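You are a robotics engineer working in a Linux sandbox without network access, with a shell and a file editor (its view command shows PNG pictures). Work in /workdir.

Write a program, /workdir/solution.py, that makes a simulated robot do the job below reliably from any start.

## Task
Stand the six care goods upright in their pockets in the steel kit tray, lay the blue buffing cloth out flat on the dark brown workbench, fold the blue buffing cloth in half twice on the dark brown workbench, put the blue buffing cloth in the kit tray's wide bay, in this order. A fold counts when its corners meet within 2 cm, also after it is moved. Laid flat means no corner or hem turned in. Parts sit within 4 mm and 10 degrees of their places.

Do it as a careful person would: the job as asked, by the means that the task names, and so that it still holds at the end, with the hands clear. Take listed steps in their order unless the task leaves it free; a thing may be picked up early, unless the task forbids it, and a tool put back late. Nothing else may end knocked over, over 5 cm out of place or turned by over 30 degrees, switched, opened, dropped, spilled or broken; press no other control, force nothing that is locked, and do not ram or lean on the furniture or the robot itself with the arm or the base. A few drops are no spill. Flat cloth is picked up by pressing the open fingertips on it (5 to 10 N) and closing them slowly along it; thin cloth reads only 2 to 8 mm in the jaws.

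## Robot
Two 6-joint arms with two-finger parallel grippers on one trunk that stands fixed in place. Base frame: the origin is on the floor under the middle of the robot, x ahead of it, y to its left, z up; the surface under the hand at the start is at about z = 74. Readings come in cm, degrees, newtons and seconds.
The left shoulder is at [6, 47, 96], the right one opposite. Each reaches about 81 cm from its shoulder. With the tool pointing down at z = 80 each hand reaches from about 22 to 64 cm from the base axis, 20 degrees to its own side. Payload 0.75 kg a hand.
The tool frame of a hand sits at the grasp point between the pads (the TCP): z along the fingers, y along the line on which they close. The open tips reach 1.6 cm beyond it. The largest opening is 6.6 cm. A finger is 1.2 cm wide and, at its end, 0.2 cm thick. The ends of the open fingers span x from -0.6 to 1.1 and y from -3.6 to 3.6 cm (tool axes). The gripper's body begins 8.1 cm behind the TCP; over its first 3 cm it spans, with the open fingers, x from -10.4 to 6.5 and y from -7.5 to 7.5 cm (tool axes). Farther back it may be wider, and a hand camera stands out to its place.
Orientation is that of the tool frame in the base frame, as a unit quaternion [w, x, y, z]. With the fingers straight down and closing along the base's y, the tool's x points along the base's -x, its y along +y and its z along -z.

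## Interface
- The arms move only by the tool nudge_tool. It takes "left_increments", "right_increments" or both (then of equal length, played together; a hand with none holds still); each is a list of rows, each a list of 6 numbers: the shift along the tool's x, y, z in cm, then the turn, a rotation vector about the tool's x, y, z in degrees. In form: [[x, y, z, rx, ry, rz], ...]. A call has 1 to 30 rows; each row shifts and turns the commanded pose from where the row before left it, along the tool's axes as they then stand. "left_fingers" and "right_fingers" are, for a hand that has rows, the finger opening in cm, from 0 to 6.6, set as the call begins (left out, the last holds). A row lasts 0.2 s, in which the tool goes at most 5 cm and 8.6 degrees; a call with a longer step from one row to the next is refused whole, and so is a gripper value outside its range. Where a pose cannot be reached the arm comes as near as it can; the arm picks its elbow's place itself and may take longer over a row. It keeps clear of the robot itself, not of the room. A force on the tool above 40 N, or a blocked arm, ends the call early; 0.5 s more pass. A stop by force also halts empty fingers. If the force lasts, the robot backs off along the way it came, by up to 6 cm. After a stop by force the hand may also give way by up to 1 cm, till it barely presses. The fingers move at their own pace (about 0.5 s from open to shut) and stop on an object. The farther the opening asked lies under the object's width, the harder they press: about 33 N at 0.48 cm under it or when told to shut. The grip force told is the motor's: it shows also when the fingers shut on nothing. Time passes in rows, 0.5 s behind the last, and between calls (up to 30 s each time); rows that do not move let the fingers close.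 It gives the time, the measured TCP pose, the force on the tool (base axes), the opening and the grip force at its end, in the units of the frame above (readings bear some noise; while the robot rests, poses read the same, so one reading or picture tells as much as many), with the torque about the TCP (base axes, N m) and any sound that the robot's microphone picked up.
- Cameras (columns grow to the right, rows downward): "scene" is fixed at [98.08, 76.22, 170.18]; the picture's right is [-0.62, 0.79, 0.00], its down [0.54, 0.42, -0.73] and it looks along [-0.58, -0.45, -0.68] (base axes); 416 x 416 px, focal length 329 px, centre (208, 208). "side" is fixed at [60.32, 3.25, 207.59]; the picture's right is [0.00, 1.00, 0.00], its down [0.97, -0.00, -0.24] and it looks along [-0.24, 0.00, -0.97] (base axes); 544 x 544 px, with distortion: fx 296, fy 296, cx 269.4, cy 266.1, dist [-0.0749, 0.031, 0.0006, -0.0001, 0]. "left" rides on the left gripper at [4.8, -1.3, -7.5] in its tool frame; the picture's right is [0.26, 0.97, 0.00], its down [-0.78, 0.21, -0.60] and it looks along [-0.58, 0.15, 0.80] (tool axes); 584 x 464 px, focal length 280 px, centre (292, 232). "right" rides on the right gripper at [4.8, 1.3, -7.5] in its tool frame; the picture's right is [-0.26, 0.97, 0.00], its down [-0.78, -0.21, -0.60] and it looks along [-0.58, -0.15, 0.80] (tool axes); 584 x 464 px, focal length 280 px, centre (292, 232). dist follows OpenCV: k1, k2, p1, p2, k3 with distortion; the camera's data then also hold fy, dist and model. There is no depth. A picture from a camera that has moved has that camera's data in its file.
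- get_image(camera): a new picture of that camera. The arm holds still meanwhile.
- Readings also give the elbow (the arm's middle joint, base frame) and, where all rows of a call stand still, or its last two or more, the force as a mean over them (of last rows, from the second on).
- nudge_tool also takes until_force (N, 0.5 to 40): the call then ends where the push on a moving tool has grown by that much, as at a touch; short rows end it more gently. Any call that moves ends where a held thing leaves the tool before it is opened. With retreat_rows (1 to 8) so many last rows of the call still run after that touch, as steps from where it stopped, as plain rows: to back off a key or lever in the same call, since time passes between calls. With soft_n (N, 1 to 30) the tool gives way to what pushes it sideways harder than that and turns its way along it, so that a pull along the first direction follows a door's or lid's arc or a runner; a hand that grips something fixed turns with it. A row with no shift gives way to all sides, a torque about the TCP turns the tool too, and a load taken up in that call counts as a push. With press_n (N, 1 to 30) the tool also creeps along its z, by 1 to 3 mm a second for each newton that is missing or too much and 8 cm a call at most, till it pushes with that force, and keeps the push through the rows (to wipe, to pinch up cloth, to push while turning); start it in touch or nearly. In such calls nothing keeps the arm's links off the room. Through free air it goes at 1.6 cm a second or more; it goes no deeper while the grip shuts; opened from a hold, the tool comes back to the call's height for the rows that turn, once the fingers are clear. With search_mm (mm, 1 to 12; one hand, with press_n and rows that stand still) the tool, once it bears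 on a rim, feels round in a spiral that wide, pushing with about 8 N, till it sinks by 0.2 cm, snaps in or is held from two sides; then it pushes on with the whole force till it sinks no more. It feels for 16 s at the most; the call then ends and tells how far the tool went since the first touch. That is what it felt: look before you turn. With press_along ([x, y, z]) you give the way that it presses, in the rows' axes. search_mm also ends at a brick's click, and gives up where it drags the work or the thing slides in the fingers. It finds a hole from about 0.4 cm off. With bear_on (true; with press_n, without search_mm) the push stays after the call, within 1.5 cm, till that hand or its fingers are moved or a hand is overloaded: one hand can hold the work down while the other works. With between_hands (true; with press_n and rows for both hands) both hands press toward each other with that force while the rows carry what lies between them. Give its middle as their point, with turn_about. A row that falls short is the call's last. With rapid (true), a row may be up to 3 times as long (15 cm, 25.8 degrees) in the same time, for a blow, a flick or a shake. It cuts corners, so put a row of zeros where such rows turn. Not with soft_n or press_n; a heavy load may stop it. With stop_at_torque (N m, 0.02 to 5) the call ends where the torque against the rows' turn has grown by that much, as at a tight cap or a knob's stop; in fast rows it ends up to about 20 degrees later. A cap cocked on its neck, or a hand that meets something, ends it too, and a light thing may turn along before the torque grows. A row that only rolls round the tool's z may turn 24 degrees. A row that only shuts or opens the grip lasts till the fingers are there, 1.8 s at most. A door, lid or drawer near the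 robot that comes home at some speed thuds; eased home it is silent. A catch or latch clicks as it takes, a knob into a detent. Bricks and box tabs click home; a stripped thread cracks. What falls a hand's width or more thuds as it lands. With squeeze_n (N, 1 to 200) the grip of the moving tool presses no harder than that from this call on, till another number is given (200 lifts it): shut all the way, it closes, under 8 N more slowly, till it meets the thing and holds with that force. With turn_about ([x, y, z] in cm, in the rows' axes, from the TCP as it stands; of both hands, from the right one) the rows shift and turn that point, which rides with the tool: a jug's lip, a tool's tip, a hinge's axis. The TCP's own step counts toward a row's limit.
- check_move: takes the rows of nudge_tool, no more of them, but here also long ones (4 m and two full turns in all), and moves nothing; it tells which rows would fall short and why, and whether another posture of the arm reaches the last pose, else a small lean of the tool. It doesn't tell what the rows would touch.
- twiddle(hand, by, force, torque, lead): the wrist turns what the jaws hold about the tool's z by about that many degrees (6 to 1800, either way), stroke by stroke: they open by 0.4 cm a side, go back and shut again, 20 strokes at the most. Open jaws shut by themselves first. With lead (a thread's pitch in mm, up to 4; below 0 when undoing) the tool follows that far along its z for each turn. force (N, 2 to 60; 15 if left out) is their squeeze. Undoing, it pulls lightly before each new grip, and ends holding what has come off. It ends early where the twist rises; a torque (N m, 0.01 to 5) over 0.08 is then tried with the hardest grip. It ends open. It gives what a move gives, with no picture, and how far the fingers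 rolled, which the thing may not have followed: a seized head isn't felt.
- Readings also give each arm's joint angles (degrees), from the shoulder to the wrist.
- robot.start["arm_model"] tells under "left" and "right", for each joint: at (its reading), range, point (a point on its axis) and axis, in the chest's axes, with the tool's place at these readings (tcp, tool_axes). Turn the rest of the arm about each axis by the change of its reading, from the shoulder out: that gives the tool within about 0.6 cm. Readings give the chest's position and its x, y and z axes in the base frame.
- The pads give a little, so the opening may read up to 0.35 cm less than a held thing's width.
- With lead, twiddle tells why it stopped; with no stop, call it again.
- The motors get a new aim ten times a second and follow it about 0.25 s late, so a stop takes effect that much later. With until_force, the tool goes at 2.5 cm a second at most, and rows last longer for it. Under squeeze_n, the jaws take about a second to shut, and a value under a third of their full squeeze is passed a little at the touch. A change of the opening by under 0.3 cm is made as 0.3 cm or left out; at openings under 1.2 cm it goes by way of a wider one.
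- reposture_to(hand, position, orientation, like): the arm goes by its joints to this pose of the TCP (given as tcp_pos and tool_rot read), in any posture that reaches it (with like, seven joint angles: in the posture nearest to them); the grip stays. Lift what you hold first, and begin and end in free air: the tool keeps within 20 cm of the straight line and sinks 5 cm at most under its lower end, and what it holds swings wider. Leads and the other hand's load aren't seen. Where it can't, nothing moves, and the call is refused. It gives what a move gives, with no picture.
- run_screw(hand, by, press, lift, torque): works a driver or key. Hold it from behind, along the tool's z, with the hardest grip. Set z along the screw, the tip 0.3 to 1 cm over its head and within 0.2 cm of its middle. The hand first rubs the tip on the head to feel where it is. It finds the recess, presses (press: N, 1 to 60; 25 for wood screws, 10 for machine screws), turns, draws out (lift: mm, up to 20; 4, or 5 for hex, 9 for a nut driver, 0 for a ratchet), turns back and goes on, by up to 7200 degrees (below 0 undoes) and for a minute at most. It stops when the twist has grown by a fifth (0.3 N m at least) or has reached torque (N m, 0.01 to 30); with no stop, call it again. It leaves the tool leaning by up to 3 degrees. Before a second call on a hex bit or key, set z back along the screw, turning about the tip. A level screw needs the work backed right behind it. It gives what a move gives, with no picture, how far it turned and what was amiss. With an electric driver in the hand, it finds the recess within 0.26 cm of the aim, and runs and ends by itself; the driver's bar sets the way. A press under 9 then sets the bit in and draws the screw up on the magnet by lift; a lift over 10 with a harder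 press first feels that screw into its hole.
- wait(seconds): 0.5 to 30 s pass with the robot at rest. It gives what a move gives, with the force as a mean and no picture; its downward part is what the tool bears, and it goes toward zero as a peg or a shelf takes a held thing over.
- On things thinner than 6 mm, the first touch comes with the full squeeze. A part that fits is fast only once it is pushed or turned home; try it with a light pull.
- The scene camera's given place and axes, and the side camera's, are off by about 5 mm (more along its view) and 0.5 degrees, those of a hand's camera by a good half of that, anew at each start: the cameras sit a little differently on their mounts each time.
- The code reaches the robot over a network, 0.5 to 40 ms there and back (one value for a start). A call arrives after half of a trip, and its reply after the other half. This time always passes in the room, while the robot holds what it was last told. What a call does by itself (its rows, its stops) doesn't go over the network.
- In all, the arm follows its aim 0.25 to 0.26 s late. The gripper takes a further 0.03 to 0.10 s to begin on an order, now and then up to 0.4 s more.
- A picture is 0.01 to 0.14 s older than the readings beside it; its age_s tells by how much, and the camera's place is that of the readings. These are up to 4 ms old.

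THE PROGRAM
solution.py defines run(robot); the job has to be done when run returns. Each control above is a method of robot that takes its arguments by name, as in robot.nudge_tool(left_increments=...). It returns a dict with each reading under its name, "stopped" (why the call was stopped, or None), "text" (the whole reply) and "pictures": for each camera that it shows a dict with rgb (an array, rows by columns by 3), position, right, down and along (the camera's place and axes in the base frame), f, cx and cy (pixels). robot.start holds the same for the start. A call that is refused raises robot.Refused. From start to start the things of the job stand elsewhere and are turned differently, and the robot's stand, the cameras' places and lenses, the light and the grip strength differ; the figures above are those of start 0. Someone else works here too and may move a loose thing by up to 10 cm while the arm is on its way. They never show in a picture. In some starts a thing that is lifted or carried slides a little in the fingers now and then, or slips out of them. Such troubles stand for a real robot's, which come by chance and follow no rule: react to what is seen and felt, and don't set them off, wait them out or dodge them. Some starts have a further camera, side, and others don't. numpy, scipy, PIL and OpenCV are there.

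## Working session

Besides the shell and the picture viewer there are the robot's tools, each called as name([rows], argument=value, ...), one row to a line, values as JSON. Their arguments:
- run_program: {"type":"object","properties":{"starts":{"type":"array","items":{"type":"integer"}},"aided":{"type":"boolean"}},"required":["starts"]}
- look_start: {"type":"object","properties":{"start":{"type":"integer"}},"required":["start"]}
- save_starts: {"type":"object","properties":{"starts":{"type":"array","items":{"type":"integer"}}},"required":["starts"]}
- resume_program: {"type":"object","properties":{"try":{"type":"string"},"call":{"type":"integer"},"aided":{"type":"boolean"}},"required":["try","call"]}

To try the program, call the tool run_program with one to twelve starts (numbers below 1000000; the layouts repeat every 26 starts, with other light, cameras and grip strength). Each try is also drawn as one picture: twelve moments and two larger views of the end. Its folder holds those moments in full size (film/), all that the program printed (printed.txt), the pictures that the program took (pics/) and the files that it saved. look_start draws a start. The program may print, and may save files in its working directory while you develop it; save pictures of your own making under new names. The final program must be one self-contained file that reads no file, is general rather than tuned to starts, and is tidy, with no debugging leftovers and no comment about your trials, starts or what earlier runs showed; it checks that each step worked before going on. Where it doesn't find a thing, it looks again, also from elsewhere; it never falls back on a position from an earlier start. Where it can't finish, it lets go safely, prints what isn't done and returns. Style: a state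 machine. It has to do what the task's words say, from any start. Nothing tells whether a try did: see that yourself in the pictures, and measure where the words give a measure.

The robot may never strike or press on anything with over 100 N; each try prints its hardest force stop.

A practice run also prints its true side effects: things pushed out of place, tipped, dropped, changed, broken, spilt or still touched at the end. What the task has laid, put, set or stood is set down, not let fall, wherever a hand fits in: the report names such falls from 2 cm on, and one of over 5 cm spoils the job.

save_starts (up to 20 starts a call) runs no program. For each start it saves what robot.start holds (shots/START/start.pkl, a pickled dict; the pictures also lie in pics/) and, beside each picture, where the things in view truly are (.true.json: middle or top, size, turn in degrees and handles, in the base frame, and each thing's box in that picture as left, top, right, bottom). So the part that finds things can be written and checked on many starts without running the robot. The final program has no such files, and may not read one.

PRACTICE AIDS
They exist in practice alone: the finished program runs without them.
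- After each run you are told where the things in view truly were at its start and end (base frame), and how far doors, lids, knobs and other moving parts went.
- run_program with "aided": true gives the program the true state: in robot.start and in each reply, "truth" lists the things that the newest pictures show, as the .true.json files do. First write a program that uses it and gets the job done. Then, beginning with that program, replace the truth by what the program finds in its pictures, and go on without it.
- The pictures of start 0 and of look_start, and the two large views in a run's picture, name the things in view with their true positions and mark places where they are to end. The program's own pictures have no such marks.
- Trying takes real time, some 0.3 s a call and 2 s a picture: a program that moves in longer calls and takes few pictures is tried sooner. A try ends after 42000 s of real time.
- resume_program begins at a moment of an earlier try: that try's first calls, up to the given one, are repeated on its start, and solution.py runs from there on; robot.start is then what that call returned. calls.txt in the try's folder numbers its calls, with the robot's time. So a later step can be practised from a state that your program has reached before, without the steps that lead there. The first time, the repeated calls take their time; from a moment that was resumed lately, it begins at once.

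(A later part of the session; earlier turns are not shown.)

```bash
cd /workdir && cat src/i_lay.py
```

```text
# ---------------------------------------------------------------- where and how to lay the cloth

def slant(arm, points, ahead=None):
    """Roughly the sine of the lean with which a hand reaches points on the bench, leaning outward or along `ahead`."""
    reach = points[..., :2] - arm.shoulder[:2]
    distance = np.linalg.norm(reach, axis=-1)
    along = distance if ahead is None else np.abs((reach * ahead[..., :2]).sum(-1))
    spare = 55.0 ** 2 - distance ** 2 + along ** 2
    return np.maximum(along - np.sqrt(np.abs(spare)) * np.sign(spare), 0) / 21.6


class Berths:
    """The places and headings at which a shape might be laid on the bench, each with its cost.

    In a berth's frame y runs along the shape, to the left, and the hands lay it along x, moving the `way` given by a sign."""

    def __init__(self, world, depth, length, hang, yaw=0.0):
        grid = np.meshgrid(np.arange(28, 62, 1.5), np.arange(-40, 36, 1.5), yaw + np.arange(-36, 37, 6.0), (1, -1), (7.5, 4.0))
        self.x, self.y, self.yaw, self.way, self.drag = (values.ravel() for values in grid)
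        self.world, self.depth, self.hang = world, depth, hang
        self.ahead = np.column_stack([np.cos(np.radians(self.yaw)), np.sin(np.radians(self.yaw))])
        self.left = self.ahead[:, ::-1] * (-1, 1)
        self.end = self.way * (depth / 2 - 1.6)
        self.start = self.end - self.way * (hang + self.drag)
        self.cost = ((self.yaw - yaw) / 40) ** 2 + (7.5 - self.drag) / 3
        across = np.linspace(-length / 2, length / 2, 9)
        room = np.min([on_chart(world.room, self.at(x, y)) for x in np.linspace(-depth / 2, depth / 2, 5) for y in across], 0)
        self.cost += 0.4 * over(4.0, room) ** 2 + 1e3 * (room < 0.8)
        self.keep_clear([self.start - 2 * self.way], across, 2.0)
        for place in world.cramped:
            self.cost += 2 * np.exp(-(np.hypot(self.x - place[0], self.y - place[1]) / 4) ** 2)

    def at(self, x, y):
        return np.column_stack([self.x, self.y]) + self.ahead * np.reshape(x, (-1, 1)) + self.left * np.reshape(y, (-1, 1))

    def keep_clear(self, xs, ys, margin):
        """Charge for points that come near to what stands on the bench."""
        gap = np.min([on_chart(self.world.to_any, self.at(x, y)) for x in xs for y in ys], 0)
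        self.cost += 0.5 * over(margin + 1.5, gap) ** 2 + 1e3 * (gap < margin - 1.5)

    def mind_bin(self, x, y):
        """Charge for a hand at a point whose body may come near to the bin."""
        self.cost += 0.25 * over(12.5, on_chart(self.world.to_bin, self.at(x, y))) ** 2

    def reach(self, arm, x, y, weight, ahead=None):
        """The cost of a hand's coming to a point."""
        points = self.at(x, y)
        sine = slant(arm, points, ahead)
        near = over(25.5, points[:, 0]) + over(26, np.linalg.norm(points - arm.shoulder[:2], axis=1))
        return weight * sine ** 2 + 100 * over(sine, 0.72) + near * min(weight, 4) / 4

    def carried_by(self, arms, span, weight):
        for arm in arms:
            y = arm.sign * span / 2
            self.cost += self.reach(arm, self.start, y, 1.0) + self.reach(arm, self.end, y, weight)
            self.mind_bin(self.end, y)

    def best(self, cost=0.0, count=14):
        """The cheapest berths that differ from each other."""
        cost = self.cost + cost
        for _ in range(count):
            i = cost.argmin()
            if cost[i] > 200:
                return
            frame = Pose(vec(self.x[i], self.y[i], BENCH), about_z(self.yaw[i]))
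            yield Lay(frame, self.way[i], self.start[i], self.end[i], self.hang, cost[i])
            near = np.hypot(self.x - self.x[i], self.y - self.y[i]) + np.abs(self.yaw - self.yaw[i]) / 4 < 2.9
            cost = np.where(near & (self.way == self.way[i]), np.inf, cost)


class Lay(collections.namedtuple("Lay", "frame way start end hang cost")):
    """The hanging cloth is lowered along a slope, so that its lower edge lands first and trails."""

    SHARES = (0.1, 0.25, 0.5, 0.75, 0.9, 1.0)

    def station(self, carry, x, height, span):
        spin = wrap(heading(self.frame.R[:, 1] if len(carry.arms) > 1 else self.way * self.frame.R[:, 0]) - heading(carry.line))
        return vec(*self.frame.apply((x, 0, height)), spin, span)

    def lifting(self, carry, span):
        start = self.station(carry, self.start, self.hang + 3.5, span)
        between = carry.station + (start - carry.station) * vec(0.25, 0.25, 0.7, 0.25, 0.0)
        return [carry.station + vec(0, 0, 4, 0, 0), between, start]

    def lowering(self, carry, span):
        return [self.station(carry, self.start + share * (self.end - self.start), 1.2 + (self.hang - 1.2) * (1 - share ** 1.3), span)
                for share in self.SHARES]

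    def ironing(self, carry, span):
        """For each hand, the pinch with which it lands, sweeping its corner out, and the one at which its parted fingers end."""
        strokes, ahead = [], self.way * self.frame.R[:, 0]
        station = self.lowering(carry, span)[-2]
        for held, tip in zip(carry.pinches, carry.tips(station)):
            outward, onward = (unit(tip - station[:3]), 2.3 * ahead) if len(carry.arms) > 1 else (ahead, 0)
            for roll in (0, 7, 14):
                landed = Pinch(held.world, held.arm, tip - SWEEP * outward + onward, held.yaw + station[3], roll=roll)
                parted = landed.shifted(SWEEP * outward + landed.sideways(outward) * SPREAD / 2 + 2.2 * ahead)
                if landed.joints is not None and parted.joints is not None:
                    break
            strokes.append((landed, parted))
        return strokes


def pinches_near(world, sheet, arm, place, hem):
    """The best few pinches near a place on the outline that have both fingertips on the cloth, with their costs.

    Fingers that close along the `hem` leave the least of it to turn over, and along the weave they hold best."""
    centres = place + box_points(*[np.arange(-8, 8, 0.25)] * 2, (0,))
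    distances, found = np.linalg.norm(centres - place, axis=1), {90: [], -90: []}
    for askew in np.arange(-90, 90, 22.5):
        closing = about_z(askew) @ hem
        inside = np.min([on_chart(sheet.depth, centres + side * closing) for side in (-SPREAD / 2 - 0.7, 0, SPREAD / 2 + 0.7)], 0)
        far = distances + 100 * (inside < 1.1)
        awkward = far.min() / 2 + abs(askew) / 60 + 2.2 * sheet.across_weave(place, closing)
        for facing in found:
            pinch = Pinch(world, arm, centres[far.argmin()], heading(closing) + facing)
            found[facing].append((pinch.cost + awkward, pinch))
    cost = lambda entry: entry[0]
    return sorted([entry for own in found.values() for entry in sorted(own, key=cost)[:2] if cost(entry) < 50], key=cost)


def pinch_pairs(options, count=8):
    """The best pairs of pinches, from two lists with costs, at which the arms keep clear of each other."""
    pairs = sorted(itertools.product(*options), key=lambda pair: pair[0][0] + pair[1][0])
    apart = lambda a, b: min(arms_apart({a.arm: first, b.arm: second}) for first, second in
                             ((a.joints, b.joints), (a.lookout_joints, b.joints), (a.joints, b.lookout_joints)))
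    return itertools.islice(((a, b) for (_, a), (_, b) in pairs if apart(a, b) > 2.5), count)


def continuous(pinches):
    """Whether a hand can slide from each of the pinches on to the next."""
    return all(pinch.joints is not None for pinch in pinches) and np.abs(np.diff([pinch.joints for pinch in pinches], axis=0)).max() < 8


def folding_pinches(world, arm, middle, frame):
    """The pinches, with their costs, that a hand can make at the middle of the flat cloth's short hem."""
    for inset in (2.0, 2.8, 1.4):
        pinches = [Pinch(world, arm, middle - inset * arm.sign * frame.R[:, 1], heading(frame.R[:, 0]) + facing, 25.0) for facing in (-90, 90)]
        if any(np.isfinite(pinch.cost) for pinch in pinches):
            break
    return [(pinch.cost, pinch) for pinch in pinches if np.isfinite(pinch.cost)]


def long_hems(sheet, shunned):
    """Pairs of the outline's tips that may end a long hem that lies on top, with how doubtful each is, the likeliest first."""
    found = []
    for a, b in itertools.combinations(sheet.tips(), 2):
        flaws = [tip.flaw + min(min(angle_between(leg, unit(other.place - tip.place)) for leg in tip.legs) / 30, 1)
                 for tip, other in ((a, b), (b, a))]
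        shortfall = LENGTH - norm(a.place - b.place)
        doubt = 0.6 * sum(flaws) + min(flaws) + max((shortfall / 4.5) ** 2, -shortfall) + 6 * (1 - sheet.alignment(a.place, b.place))
        repeated = shunned is not None and norm((a.place + b.place) / 2 - shunned) < 8
        found.append((doubt + 3 * repeated, a.place, b.place))
    return sorted(found, key=lambda entry: entry[0])


def far_ends(sheet):
    """The two points of the outline that are the farthest apart."""
    distances = spatial.distance.cdist(sheet.outline, sheet.outline)
    return [sheet.outline[i] for i in np.unravel_index(distances.argmax(), distances.shape)]


Spreading = collections.namedtuple("Spreading", "ends carry lay least most turned")


def plan_spreading(world, arms, sheet, ends, is_hem, turn_over=False):
    """How to take the cloth at two ends, stretch it and lay it down again, or None.

    Held by a diagonal, its other two corners then show. Held by a long hem it lies flat, if it keeps the same face up;
    if it is turned over, the held hem stays folded back."""
    berths = Berths(world, WIDTH, LENGTH, 26.0) if is_hem else Berths(world, 23.5, 47.0, 22.0)
    berths.carried_by(arms, 31.5 if is_hem else 39.0, 3.0)
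    if is_hem:
        berths.cost += sum(berths.reach(arm, 0, arm.sign * 17.4, 6.0, berths.left) for arm in arms)
        berths.mind_bin(0, -17.4)
    else:
        berths.cost += np.min([berths.reach(arm, -berths.way * 9.5, arm.sign * 5, 4.0) for arm in arms], 0)
    foldable = lambda lay: not is_hem or all(folding_pinches(world, arm, lay.frame.apply((0, arm.sign * y, 0)), lay.frame)
                                             for arm in arms for y in (LENGTH / 2 - 1, LENGTH / 2 + 1))
    for ends in sorted((ends, ends[::-1]), key=lambda pair: sum(norm(end - arm.shoulder) ** 2 for end, arm in zip(pair, arms))):
        hem = unit(ends[0] - ends[1])
        leading = np.sign((ends[0] - sheet.outline.mean(0)) @ np.cross(hem, UP)) * (-1 if turn_over else 1)
        for pinches in pinch_pairs([pinches_near(world, sheet, arm, end, hem) for arm, end in zip(arms, ends)]):
            carry = Carry(pinches)
            least, most = (carry.station[4] - 5.0, LENGTH - 5.5) if is_hem else (max(carry.station[4] - 5.0, 24.0), 43.0)
            lays = berths.best(1e3 * (berths.way != leading), 40) if is_hem else berths.best(7.0 * (berths.way < 0), 16)
            for lay in itertools.islice(filter(foldable, lays), 12):
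                if all(pinch.joints is not None for stroke in lay.ironing(carry, most - 3) for pinch in stroke if is_hem) \
                        and all(carry.passable(world, lay.lifting(carry, least) + lay.lowering(carry, span)) for span in (least, most)):
                    return Spreading(ends, carry, lay, least, most, turn_over)
    return None


class Drawing:
    """Plans how one hand draws the cloth out long across the bench."""

    def __init__(self, world, arms):
        self.world, self.arms = world, arms
        self.berths = berths = Berths(world, 40.0, 22.0, 35.0, 90.0)
        berths.cost += sum(berths.reach(arm, 19 * arm.sign, 0, 4.0) for arm in arms)
        berths.mind_bin(-19, 0)

    def lay_for(self, carry):
        berths, arm = self.berths, carry.arms[0]
        cost = berths.reach(arm, berths.start, 0, 1.0) + berths.reach(arm, berths.end, 0, 6.0, berths.left)
        spin = wrap(berths.yaw + 90 * (berths.way - 1) - heading(carry.line))
        return next((lay for lay in berths.best(cost + np.abs(spin) / 120, 8)
                     if carry.passable(self.world, high_lifting(carry, lay) + lay.lowering(carry, 0))), None)

    def hold_for(self, sheet, places):
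        """The first of the places near which a hand can take the cloth, and the carry that does; or None."""
        for place in places:
            near = sheet.outline[np.linalg.norm(sheet.outline - place, axis=1) < 10]
            inward = unit((near - place).sum(0) + sheet.outline.mean(0) - place + vec(0.01, 0, 0))
            for arm in sorted(self.arms, key=lambda arm: norm(place - arm.shoulder)):
                for _, pinch in pinches_near(self.world, sheet, arm, place, inward)[:3]:
                    carry = Carry([pinch], pinch.point + 20 * inward)
                    if self.lay_for(carry):
                        return place, carry
        return None


def high_lifting(carry, lay):
    """Stations that lift the cloth straight up before they take it anywhere."""
    start = lay.station(carry, lay.start, lay.hang + 3, 0)
    return [vec(*carry.station[:2], BENCH + lay.hang + 8, 0, 0), start + vec(0, 0, 5, 0, 0), start]


def face_grips(world, arms, corner, inward, side, sizes, askews):
    """The face grips at a corner that the first of the arms has reach and room for, each with its joints when it is in."""
    arm = arms[0]
    for askew, stroker, facing in itertools.product(askews, arms, (90 * arm.sign, -90 * arm.sign)):
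        grip = FaceGrip(world, arm, stroker, corner, inward, side, *sizes, facing, askew)
        joints = grip.joints_when_in()
        if joints is not None:
            yield grip, joints


def folding_over(grip, corner):
    """The poses that roll a strip's raised end over and draw it onto the corner at the other end, and those that leave it.

    The hand stays so low that the cloth to either side of it stands up instead of flopping over."""
    along = unit(corner - grip.corner)
    side = unit(grip.side - along * (grip.side @ along))
    half = norm(corner - grip.corner) / 2
    crease, run = corner - grip.inset * side - half * along, half - grip.depth + V.get("over", -0.1)
    stations = ((-0.46, 5.5, -25), (0, 5.0, -22), (0.44, 4.7, -22), (0.82, 3.7, -22), (0.97, 2.6, -27), (1, 1.2, -40))
    beyond = crease + (run + 3.3) * along
    return ([grip.pose(crease + share * run * along + height * UP, roll) for share, height, roll in stations],
            [grip.pose(beyond + 2.8 * UP, -28), grip.pose(beyond + 10 * UP, -10)])


def plan_second_fold(world, arm, corners, side):
    """The grip with which the right hand folds a strip from one open corner onto the other, or None."""
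    sizes = (8.4, 1.55, 3.3, ((3.4, 3.6, 38), (5.9, 5.2, 5)))
    for grip, joints in face_grips(world, [arm], corners[0], unit(corners[1] - corners[0]), side, sizes, (0, 10, -10)):
        if passage(world, joints, [[pose] for pose in itertools.chain([grip.shut()], grip.raising(), *folding_over(grip, corners[1]))]):
            return grip
    return None


def plan_first_fold(world, arms, sheet):
    """How to take the flat cloth by the middles of its short hems and lay it down as a strip, or None.

    A corner with one white hem curls most readily. The half that has it on the right goes beneath, so that it ends on top, in view."""
    left, right = arms
    frame = sheet.rectangle()[0]
    middles = [(sheet.corner(1, arm.sign)[0] + sheet.corner(-1, arm.sign)[0]) / 2 for arm in arms]
    options = [folding_pinches(world, arm, middle, frame) for arm, middle in zip(arms, middles)]
    berths = Berths(world, WIDTH / 2, LENGTH, 14.5)
    berths.carried_by(arms, LENGTH - 4, 6.0)
    end, hem = LENGTH / 2, -berths.way * WIDTH / 4
    wrist = lambda arm, x, y: np.linalg.norm(berths.at(x, y) - arm.shoulder[:2], axis=1)
    berths.cost += 0.15 * over(wrist(right, 0, end + 8.5), 55.5) ** 2 + 0.15 * over(wrist(right, 0, -end - 17), 53) ** 2
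    berths.cost += 0.05 * over(wrist(left, hem * 0.3, end + 13), 52) ** 2 + berths.reach(left, hem * 0.3, end - 1.4, 3.0, berths.left)
    berths.cost += 3 * (berths.drag < 7)
    way = V.get('way') or np.sign(sheet.middle_line(0) * sheet.middle_line(1))
    for sign, offset in ((1, 0.3 * hem), (-1, 0 * hem)):
        berths.keep_clear([offset + x for x in (-6.5, 2, 10.4)], (sign * (end + 10), sign * (end + 15.5)), 1.5)
    for way, plan_on, pinches in itertools.product((way, -way), (plan_stowing_cloth, plan_dragging), pinch_pairs(options, 2)):
        carry = Carry(pinches)
        for lay in berths.best(1e3 * (berths.way != way), 20):
            side = -lay.way * lay.frame.R[:, 0]
            corners = [lay.frame.apply((0, y, 0)) + side * WIDTH / 4 for y in (-end, end)]
            span = carry.station[4]
            if carry.passable(world, lay.lifting(carry, span) + lay.lowering(carry, span)) \
                    and plan_second_fold(world, right, corners, side) \
                    and plan_on(world, arms, corners[1], -lay.frame.R[:, 1], side):
                return middles, carry, lay
    return None


Stowing = collections.namedtuple("Stowing", "spin carrying laying leaving")


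def stowing(grip, way, roll):
    """The poses that carry the folded cloth to the tray's bay, lay it in and leave it.

    The far end lands first and trails. At the last the hand swerves, so that the loose corners trail too and cannot tuck under."""
    tray = grip.world.tray
    spin = wrap(heading(way * tray.R[:, 1]) - heading(grip.inward))
    inward, side = about_z(spin) @ grip.inward, about_z(spin) @ grip.side
    hem = tray.apply((BAY, 0, FLOOR)) - 8.7 * inward + (7.3 - grip.inset) * side
    at = lambda behind, aside, height, lean=roll: grip.pose(hem + (grip.depth + behind) * inward + aside * side + height * UP, lean, spin)
    stations = ((21, -3.6, 21), (19, -3.0, 18.7), (15, -1.6, 15.5), (11, -0.2, 12), (6.5, 1.4, 8.3), (3, 2.1, 5), (1.2, 1.5, 3.2), (0.3, 0.6, 2), (0, 0, 1.3))
    high = grip.hem + 30 * UP + 8 * grip.way
    across = flat(at(*stations[0]).apply(FINGERTIP) - high)
    carrying = [grip.pose(grip.hem + 15 * UP + 7 * grip.way, 35)]
    carrying += [grip.pose(high + share * across, 35, share * spin) for share in np.linspace(0, 1, 7)]
    return Stowing(spin, carrying, [at(*station) for station in stations], [at(-1.5, 0, 3), at(-2.6, 0, 5.5, 0.8 * roll), at(-2.6, 0, 12, 0.3 * roll)])


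def plan_stowing_cloth(world, arms, corner, inward, side, inset=5.5):
    """The left hand's grip on the folded cloth and how it takes it to the bay, or None."""
    for grip, joints in face_grips(world, arms, corner, inward, side, (inset, 2.25, 2.6, ((4.5, 6.0, 45),)), (0, 12)):
        for roll, way in itertools.product((35, 27, 19), sorted((1, -1), key=lambda way: -way * world.tray.R[:, 1] @ inward)):
            plan = stowing(grip, way, roll)
            poses = [grip.shut()] + grip.raising() + plan.carrying + plan.laying + plan.leaving
            if passage(world, joints, [[pose] for pose in poses], 0.1, 1.4):
                P('  way', way, 'roll', roll)
                return grip, plan
    return None


def plan_dragging(world, arms, corner, inward, side):
    """How a hand, bearing on the folded cloth's middle, slides it to where it can be taken: the pinches on the way, or None."""
    arm_of = lambda along, across: along * QUARTER[1] / 2 * inward + across * QUARTER[0] / 2 * side
    middle, (left, right) = corner + arm_of(1, -1), arms
    berths = Berths(world, *QUARTER, 0.0)
    turns = wrap(berths.yaw - 90 - heading(inward))
    wrist = np.linalg.norm(berths.at(0, QUARTER[1] / 2 + 14) - left.shoulder[:2], axis=1)
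    berths.keep_clear((-9, 0, 9), QUARTER[1] / 2 + vec(10, 15.5), 2.0)
    cost = 0.1 * over(wrist, 50) ** 2 + 0.1 * over(30, wrist) ** 2 + berths.reach(right, 0, -3, 6.0) + 1e3 * (berths.way < 0)
    for lay in berths.best(cost + np.hypot(berths.x - middle[0], berths.y - middle[1]) / 10 + np.abs(turns) / 60, 20):
        shift, spin = lay.frame.p - middle, wrap(heading(-lay.frame.R[:, 1]) - heading(inward))
        shares = np.linspace(0, 1, int(max(norm(shift), abs(spin) / 6)) + 3)
        swept = [middle + share * shift + about_z(share * spin) @ arm_of(*signs) for share in shares for signs in itertools.product((-1, 0, 1), repeat=2)]
        room = on_chart(world.room, np.array(swept))
        if room.min() >= min(room[:9].min(), 1.0) - 0.4 \
                and plan_stowing_cloth(world, arms, lay.frame.p + about_z(spin) @ (corner - middle), about_z(spin) @ inward, about_z(spin) @ side):
            for arm, yaw in itertools.product((right, left), heading(inward) + vec(0, 180, 90, -90)):
                pinches = [Pinch(world, arm, middle + share * shift, yaw + share * spin) for share in shares]
                if continuous(pinches) and np.isfinite(pinches[0].cost):
                    return pinches
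    return None
```

```bash
cd /workdir && cat src/dev3.py exp/hook.py ed.py strip.py mk.sh
```

```text
import pickle, time
LOG=[]; OUT=open('out.txt','w'); T0=time.time(); WHY=collections.Counter()
np.set_printoptions(linewidth=200,suppress=True,precision=2,legacy='1.25')
class Spy:
    def __init__(s,r): s.r=r; s.start=r.start; s.Refused=r.Refused; s.clock=r.start.get('clock',0); s.truth=r.start.get('truth'); s.n=0; s.last=r.start; s.aided='truth' in r.start; SPY.append(s)
    def __getattr__(s,name):
        def call(**k):
            try: r=getattr(s.r,name)(**k)
            except s.Refused as e: P('REFUSED',name,str(e)[:200]); s.n+=1; raise
            s.n+=1; s.clock=r.get('clock',s.clock); s.truth=r.get('truth',s.truth); s.aided|='truth' in r
            if 'clock' in r: s.last=r
            extra={k:v for k,v in r.items() if k not in ('text','pictures','truth','stopped','clock','chest position','chest axes') and not k.startswith(('left_','right_')) and 'joints allow' not in k and 'stops so far' not in k}
            if extra and name!='get_image': P('EXTRA',name,str(extra)[:400])
            if r.get('stopped'): P('STOPPED',name,r['stopped'])
            return r
        return call
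V={}; SPY=[]; JOBS=[]; GAUGE=[np.zeros(3)]
def P(*a): print('[%d %.0fs]'%(SPY[0].n,SPY[0].clock),*a,file=OUT,flush=True)
def true(name): return [t for t in (SPY[0].truth or []) if name in t['name']]
def CLOTH(tag,grip=None,look=True):
    if not SPY[0].aided: return
    cams=JOBS[0].body.fixed_cameras
    if tag.startswith(('arch','shut')) and not OPT.get('deep'): return P(' ',tag)
    if grip is not None and look: JOBS[0].body.look(grip.arm); LOG[-1]['tag']=tag
    if tag in('decide','FINAL') or grip is not None: cams=[None]+cams
    TRUTH.clear()
    for cam in cams:
        if cam: SPY[0].get_image(camera=cam)
        if true('blue'): break
    else: return P('TRUE',tag,'not seen')
    t=true('blue')[0]; tr=true('steel kit tray')
    if tr: GAUGE[0]=flat(JOBS[0].world.tray.p-tr[0]['centre'])
    c=np.array(t['own_corners'])+GAUGE[0]; d=np.sort(spatial.distance.pdist(c)); h=np.sort(spatial.distance.pdist(c[:,:2]))
    TRUTH[:]=[d,t]
    if tag in('down','FINAL','hang'):
        l=JOBS[0].world.tray.local(c); P('TRUE',tag,'x',(l[:,0]-BAY).round(1),'y',l[:,1].round(1),'z',(c[:,2]-FLOOR).round(1),'top',t['top_z'],'max %.1f'%d[-1])
    elif grip is None: P('TRUE',tag,'open',t['lies_open'],'top',t['top_z'],(c-BENCH*UP).round(1).tolist(),'gaps',d.round(1),'level %.1f'%h[-1])
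    else: P('TRUE',tag,'in',((c-grip.hem)@grip.inward).round(1),'side',((c-grip.hem)@grip.side).round(1),'z',(c[:,2]-BENCH).round(1),'top',t['top_z'],'max %.1f'%d[-1])
def LAYERS(tag,l,ways):
    txt='LAYERS %-6s est %s %.1f %s'%(tag,l.gaps.round(1),norm(l.gaps),'FLAP'*int(l.flap))
    if true('blue'):
        c=np.array(true('blue')[0]['own_corners'])+GAUGE[0]; k=np.argsort(np.linalg.norm(c-l.outer,axis=1))[:2] if tag=='before' else range(4); k=sorted(k); c=c[k]; e=(c-l.outer)@ways.T
        txt+=' | true %s end %s side %s z %s max %.1f top %s'%(list(k),e[:,0].round(1),e[:,1].round(1),(c[:,2]-BENCH).round(1),spatial.distance.pdist(c).max(),true('blue')[0]['top_z'])
    P(txt)
VIEWS=[]; TRUTH=[]; OPT=eval('dict(%s)'%open('/workdir/opts.txt').read())
def EXTRA(job,point,tag='bay',ds=(26,30,34),clear=87):
    a=job.left; qs=list(itertools.islice(a.viewpoints(point,ds,clear),24)); got=qs[:1]
    while qs and len(got)<3: got.append(max(qs,key=lambda q:min(norm(a.camera_at(q)[0].p-a.camera_at(g)[0].p) for g in got)))
    for q in got: job.body.travel(a,q,fingers=OPEN); job.body.look(a); LOG[-1]['tag']=tag
_decide=ClothJob.decide
def decide(s):
    r=_decide(s); P('VERDICT',r.__name__)
    if OPT.get('spots') and s.done>1:
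        f,size=s.sheet.rectangle()
        if s.done==2:
            for a in s.arms:
                q=next(a.viewpoints(f.apply((0,a.sign*13,0.5)),(24,28,32),81),None); s.body.park(s.body.other(a))
                if q is not None: s.body.travel(a,q,fingers=OPEN); s.body.look(a); LOG[-1]['tag']='strip'
        else: s.body.park(s.right); EXTRA(s,f.p+UP,'quarter',(22,26,30),82)
    if TRUTH and OPT.get('gate'):
        d,t=TRUTH
        if r.__name__=='fold_again' and d[1]>2.3: P('GATE strip'); s.done=0; r=s.spread
        if r.__name__=='stow' and d[-1]>3.2: P('GATE quarter'); s.done=0; r=s.pull
    return None if OPT.get('once') and r.__name__ in('spread','pull','turn_over') and any(k[0]=='first fold' for k in s.attempts) else r
ClothJob.decide=decide
_add=Sheet.add
def add(s,v):
    if not s.sharpness.any(): VIEWS.clear()
    VIEWS.append(v); _add(s,v)
Sheet.add=add
def SHOW(job):
    sheet=job.sheet; im=np.zeros(BENCH_CHART.shape+(3,),np.uint8); best=np.zeros(BENCH_CHART.shape)
    for v in VIEWS:
        s=sharpness(v,CLOTH_POINTS); b=s>best; im[b]=sample(v.rgb,v.project(CLOTH_POINTS))[b]; best[b]=s[b]
    im=(255*(im/255.)**0.7).astype(np.uint8)
    for t in sheet.tips(): cv2.circle(im,tuple(np.round(BENCH_CHART.cells(t.place)).astype(int).tolist()),4,(255,0,0),1)
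    im=cv2.getRectSubPix(im,(260,300),tuple(map(float,BENCH_CHART.cells(sheet.outline.mean(0))))).transpose(1,0,2)[::-1,::-1]
    cv2.imwrite('sheet_%04d.jpg'%SPY[0].n,np.ascontiguousarray(im[:,:,::-1])); P('  views',len(VIEWS))
_look=Body.look
def look(self,arm):
    v=_look(self,arm); v.n=SPY[0].n
    LOG.append(dict(n=SPY[0].n,side=arm.side,q=arm.q.copy(),pose=(v.pose.p,v.pose.R),mount=(arm.mount.p,arm.mount.R),opening=arm.opening,truth=SPY[0].truth,errors=arm.errors.copy(),tint=v.bench_tint))
    return v
Body.look=look
def dump(**k): pickle.dump(dict(log=LOG,start={a:b for a,b in SPY[0].start.items() if a!='pictures'},**k),open('log.pkl','wb'))
def bare_view(v):
    for k in ('smooth','shade','tint','tint_bounds','rgb'): v.__dict__.pop(k,None)
    v.likenesses={}; return v
class Saver(pickle.Pickler):
    def persistent_id(s,o):
        if isinstance(o,type) and globals().get(o.__name__) is o and o.__module__==Pose.__module__: return ('cls',o.__name__)
        if isinstance(o,Spy): return ('robot',)
        if isinstance(o,Kind): return ('kind',o.name)
        if isinstance(o,np.ndarray) and o.shape[:2]==(464,584) and o.dtype==np.float32: return ('none',)
class Loader(pickle.Unpickler):
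    def persistent_load(s,p): return None if p[0]=='none' else globals()[p[1]] if p[0]=='cls' else SPY[0] if p[0]=='robot' else KINDS[p[1]]
def mark(r): return [r['clock']]+list(r['left_tcp_pos'])+list(r['right_tcp_pos'])
def keep(job,state):
    import gzip
    with gzip.open('ck_%d.pkz'%SPY[0].n,'wb',1) as f:
        pickle.dump(dict(n=SPY[0].n,mark=mark(SPY[0].last),state=state),f); Saver(f).dump(job)
    P('KEPT',state)
def opener(f):
    import gzip
    return gzip.open(f,'rb') if f.endswith('z') else open(f,'rb')
def revive():
    import glob
    m=np.array(mark(SPY[0].start)); best=[]
    for f in glob.glob('/workdir/runs/*/ck_*.pk?'):
        h=pickle.load(opener(f)); d=np.abs(np.array(h['mark'])-m); best.append((d[0]*0.05+d[1:].sum(),f))
    d,f=min(best,key=lambda b:(round(b[0],2),[-ord(c) for c in b[1]]))
    with opener(f) as fh: h=pickle.load(fh); job=Loader(fh).load()
    (job.world.__dict__).setdefault('cramped',[]); [getattr(job,'job',job).__dict__.setdefault(*kv) for kv in dict(tray_home=None,tray_goal=None,troubled=set()).items()]; job.__dict__.setdefault('holds',[]); hasattr(job,'hands') and (job.hands.__dict__.setdefault('calibration',job.job.calibration), job.hands.__dict__.setdefault('blanks',{}), job.hands.__dict__.setdefault('pinches',{}), job.__dict__.setdefault('missed',False), job.__dict__.setdefault('swept',{}), job.sheet and (job.sheet.__dict__.setdefault('height',0.2), job.sheet.__dict__.setdefault('on_steel',False))); job.body.clock=0; job.began=time.monotonic(); job.body.__dict__.setdefault('bench_tints',{}); SPY[0].n=h['n']; P('REVIVED',f,'%.2f'%d,h['state']); job.body.note(SPY[0].start)
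    if d>1.0:
        for arm in job.body.arms: job.body.synchronise(arm)
    return job,h['state']
KEEP={'make_way','rake','check_bay','chart_bench','fold_once','fold_again','stow','spread','groom','pull'}
def drive(job,state):
    while state:
        if state.__name__ in KEEP: keep(job,state.__name__)
        if state.__name__ in('spread','pull','turn_over') and time.time()-T0>OPT.get('real',1e9): return P('TIME')
        if state.__name__=='choose' and (not OPT.get('goods',1) or OPT.get('goods')=='auto' and job.world.tray.p[1]>39): return
        if state.__name__ in OPT.get('stop',()): return
        WHY.clear(); t=time.time()
        try: state=state()
        except Exception as trouble:
            import traceback; P('TROUBLE',state.__name__,trouble if isinstance(trouble,Trouble) else 'Error '+traceback.format_exc()); state=job.recover(state)
        if WHY: P('  why',dict(WHY))
Machine.run=drive
def variant():
    L=open('/workdir/variants.txt').read().strip().split('\n'); open('/workdir/variants.txt','w').write('\n'.join(L[1:]+L[:1])); P('VARIANT',L[0]); return eval('dict(%s)'%L[0])
def main(robot):
    if robot.start['clock']<1:
        job=Job(robot); JOBS.append(job); job.run(job.wake); state='finish'
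    else:
        job,state=revive(); JOBS.append(job); V.update(variant())
        for k in V:
            if k.isupper() and len(k)>1: setattr(FaceGrip,k,V[k])
    if isinstance(job,Job):
        job.run(job.make_way); job=ClothJob(job); state='chart_bench'
    job.run(getattr(job,V.get('state',state))); g=job.job; OPT.get('once') or (g.run(g.tidy_up), g.run(g.withdraw)); P('END',job.done,g.undone(),dict(job.attempts))
def run(robot):
    robot=Spy(robot)
    try: main(robot)
    except Exception:
        import traceback; P(traceback.format_exc()); print('EXC')
    P('real',time.time()-T0)
    dump()

def tell(s,arm,k,tag):
    s.body.look(arm); LOG[-1].update(tag='set',at=s.at,note=tag)
    if not true('blue'): SPY[0].get_image(camera=s.body.fixed_cameras[0])
    if not true('blue'): return P('K',tag,'unseen')
    c=np.array(true('blue')[0]['own_corners']); tip=arm.tool.apply(FINGERTIP)-s.c
    P('K %-8s'%tag,'in %.2f z %.2f top %.1f'%(48.6-norm(flat(c[k]-c[k-2])),c[k,2]-BENCH,true('blue')[0]['top_z']-BENCH),'moved',((c-s.c0)@s.inward).round(1),'| finger %.2f %.2f'%(tip@s.inward,tip[2]),'F %.0f'%arm.force[2])
def lab(s):
    body,hands,sheet=s.body,s.hands,s.sheet
    for cam in body.fixed_cameras:
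        SPY[0].get_image(camera=cam)
        if true('blue'): break
    s.c0=t=np.array(true('blue')[0]['own_corners']); k=V.get('k',3); frame=sheet.rectangle()[0]
    far,left=min(itertools.product((1,-1),repeat=2),key=lambda e:norm(sheet.hems_meet(*e)[0]-t[k])); arm=s.left if left>0 else s.right
    corner,ways=sheet.hems_meet(far,left)[0],-(frame.R[:,:2]*(far,left)).T; inward=unit(ways.sum(0))
    view,shift=hands.glance(sheet,arm,corner,ways[0],-ways[1]); corner,missing=s.close_up(view,0.15).turned_in(corner+shift,ways)
    s.c,s.inward,s.at=corner,inward,corner+3*inward; LOG[-1].update(tag='set',at=s.at,note='glance')
    P('K corner',arm.side,far,corner,'missing %.2f'%missing,'eye',((view.pose.p-corner)@inward).round(1),(view.pose.p-corner).round(1))
    if V.get('views'):
        qs=[q for a in box_points((-4,0,4),(-4,0,4),(0,)) for q in arm.viewpoints(s.at+a,(16,20,25),79)]; d=lambda q:unit(arm.camera_at(q)[0].p-corner)
        for key in (lambda q:d(q)@inward,lambda q:-d(q)@inward,lambda q:abs(d(q)@np.cross(inward,UP))):
            q=max(qs,key=key); v=hands.look_from(arm,q); m=0; LOG[-1].update(tag='set',at=s.at,note='%.1f %.1f'%(d(q)@inward,m)); P('K view',d(q)@inward,d(q),'missing %.2f'%m)
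    for a,b,force in V.get('parts',()):
        a,b=corner+a@ways,corner+b@ways
        pinch=min([Pinch(s.world,arm,(a+b)/2,heading(a-b)+f,roll=r) for f in(90,-90) for r in (0,)],key=lambda p:(p.joints is None,p.lean)); P('K lean',pinch.lean,pinch.joints is not None)
        if pinch.joints is None: continue
        o=norm(a-b); hands.set_down_on(pinch,o); hands.slide([pinch],None,force); tell(s,arm,k,'set')
        hands.slide([pinch.nudged(unit(a-b)*(OPEN-o)/2)],OPEN,force); tell(s,arm,k,'o%.1f g%.0f'%(arm.opening,SPY[0].last[arm.side+'_gripper_force']))
        body.move(arm,[arm.tool_at(arm.goal).shifted(4*UP)],1.5,free=False); tell(s,arm,k,'up')
    if 'paths' not in V:
        m=s.close_up(hands.look_from(arm,view.q),0.15).turned_in(corner,ways)[1]; return tell(s,arm,k,'END %.2f'%m)
    for lean,yaw in itertools.product((0,7,14),heading(inward)+vec(180,90,-90,0,135,-135)):
        at=lambda d,h:reaching(arm,corner+d*inward+h*UP,turn(vec(0,lean,0))@pointing_down(yaw))
        q=arm.joints_for(at(3,8),np.zeros(6))
        if q is not None and passage(s.world,{arm:q},[[at(5,0)],[at(0,0)]],0.3,1.0): break
    P('K yaw',wrap(yaw-heading(inward)),'down',at(0,0).R[:,2].round(2))
    body.rise(arm,82); body.travel(arm,q,82,0.8)
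    body.move(arm,[at(V.get('feel',6),1.5)],2.0); body.settle([arm],0.25,2); body.move(arm,[at(V.get('feel',6),-0.6)],0.6,free=False)
    floor=arm.tool.apply(FINGERTIP)[2]-BENCH; tell(s,arm,k,'floor')
    for path in V['paths']:
        body.move(arm,[at(d,floor+h) for d,h in path],V.get('step',0.6),free=False); len(path)==2 and body.settle([arm],0.15,2); tell(s,arm,k,'%.1f,%.1f'%path[-1])
    body.move(arm,[at(path[-1][0],8)],2.0,free=False)
    m=s.close_up(hands.look_from(arm,view.q),0.15).turned_in(corner,ways)[1]; tell(s,arm,k,'END %.2f'%m)
ClothJob.lab=lab; ClothJob.recover=lambda s,t:None
def sub(f,a,b,n=1):
    f=f if '.' in f else __import__('glob').glob('/workdir/src/%s_*.py'%f)[0]
    s=open(f).read(); assert a in s,(f,a); open(f,'w').write(s.replace(a,b) if n==0 else s.replace(a,b,n))
def between(f,a,b,new):
    f=f if '.' in f else __import__('glob').glob('/workdir/src/%s_*.py'%f)[0]
    s=open(f).read(); i=s.index(a); j=s.index(b,i) if b else len(s); open(f,'w').write(s[:i]+new+s[j:])
"""Builds the tidy single file from src/[a-k]_*.py and reports unused names."""
import ast,glob,re,sys,collections
s=''.join(open(f).read() for f in sorted(glob.glob('/workdir/src/[a-k]_*.py')))
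s=re.sub(r"""V\.get\(['"]way['"]\) or ""","",s)
s=re.sub(r"""V\.get\(['"]\w+['"], ([^()]+)\)""",r"\1",s)
s=re.sub(r""" and not OPT\.get\('\w+'\)""","",s)
lines=[l for l in s.split('\n') if not l.endswith('#D') and not re.match(r'\s*(P\(|CLOTH\(|SHOW\(|EXTRA\(|WHY\[|LOG\[)',l)]
s='\n'.join(lines).rstrip('\n')+'\n'
tree=ast.parse(s)
for w in re.findall(r'\b(?:P|CLOTH|SHOW|EXTRA|true|open)\(|\b(?:WHY|LOG|V|OPT|SPY)\b[\[.]|truth',s): print('LEFTOVER',w)
used=collections.Counter()
for n in ast.walk(tree):
    if isinstance(n,ast.Name) and isinstance(n.ctx,ast.Load): used[n.id]+=1
    if isinstance(n,ast.Attribute) and isinstance(n.ctx,ast.Load): used[n.attr]+=1
import builtins
top=set()
for n in ast.walk(tree):
    names=[]
    if isinstance(n,(ast.FunctionDef,ast.ClassDef)): names=[n.name]
    if isinstance(n,(ast.Import,ast.ImportFrom)): names=[a.asname or a.name for a in n.names]
    if isinstance(n,ast.Attribute) and isinstance(n.ctx,ast.Store): names=[n.attr]
    for x in names:
        if not used[x] and not x.startswith('__'): print('UNUSED',x,n.lineno)
for n in tree.body:
    if isinstance(n,(ast.FunctionDef,ast.ClassDef)): top.add(n.name)
    elif isinstance(n,(ast.Import,ast.ImportFrom)): top|={a.asname or a.name for a in n.names}
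    else:
        for m in ast.walk(n):
            if isinstance(m,ast.Name) and isinstance(m.ctx,ast.Store):
                top.add(m.id)
                if not used[m.id]: print('UNUSED',m.id,n.lineno)
fs=[n for n in tree.body if isinstance(n,ast.FunctionDef)]+[m for n in tree.body if isinstance(n,ast.ClassDef) for m in n.body if isinstance(m,ast.FunctionDef)]
for f in fs:
    st={m.id for m in ast.walk(f) if isinstance(m,ast.Name) and isinstance(m.ctx,ast.Store)}|{m.arg for m in ast.walk(f) if isinstance(m,ast.arg)}|{m.name for m in ast.walk(f) if isinstance(m,(ast.FunctionDef,ast.ExceptHandler)) and m is not f and m.name}
    ld={m.id for m in ast.walk(f) if isinstance(m,ast.Name) and isinstance(m.ctx,ast.Load)}
    for x in st-ld-{'_','self'}: print('UNUSED LOCAL',f.name,x)
    for x in ld-st-top-set(dir(builtins)): print('UNDEFINED',f.name,x)
print(len(lines),'lines; longest',max(map(len,lines)),'; over 140:',sum(len(l)>140 for l in lines))
open(sys.argv[1] if len(sys.argv)>1 else '/workdir/solution.py','w').write(s)
#!/bin/bash
cat "$@" > solution.py; python3 -c "import ast;ast.parse(open('solution.py').read())"
```

```bash
cd /workdir && python3 strip.py
```

```text
3671 lines; longest 158 ; over 140: 16
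 at roll 50), taut arc. exp/h3.py
```

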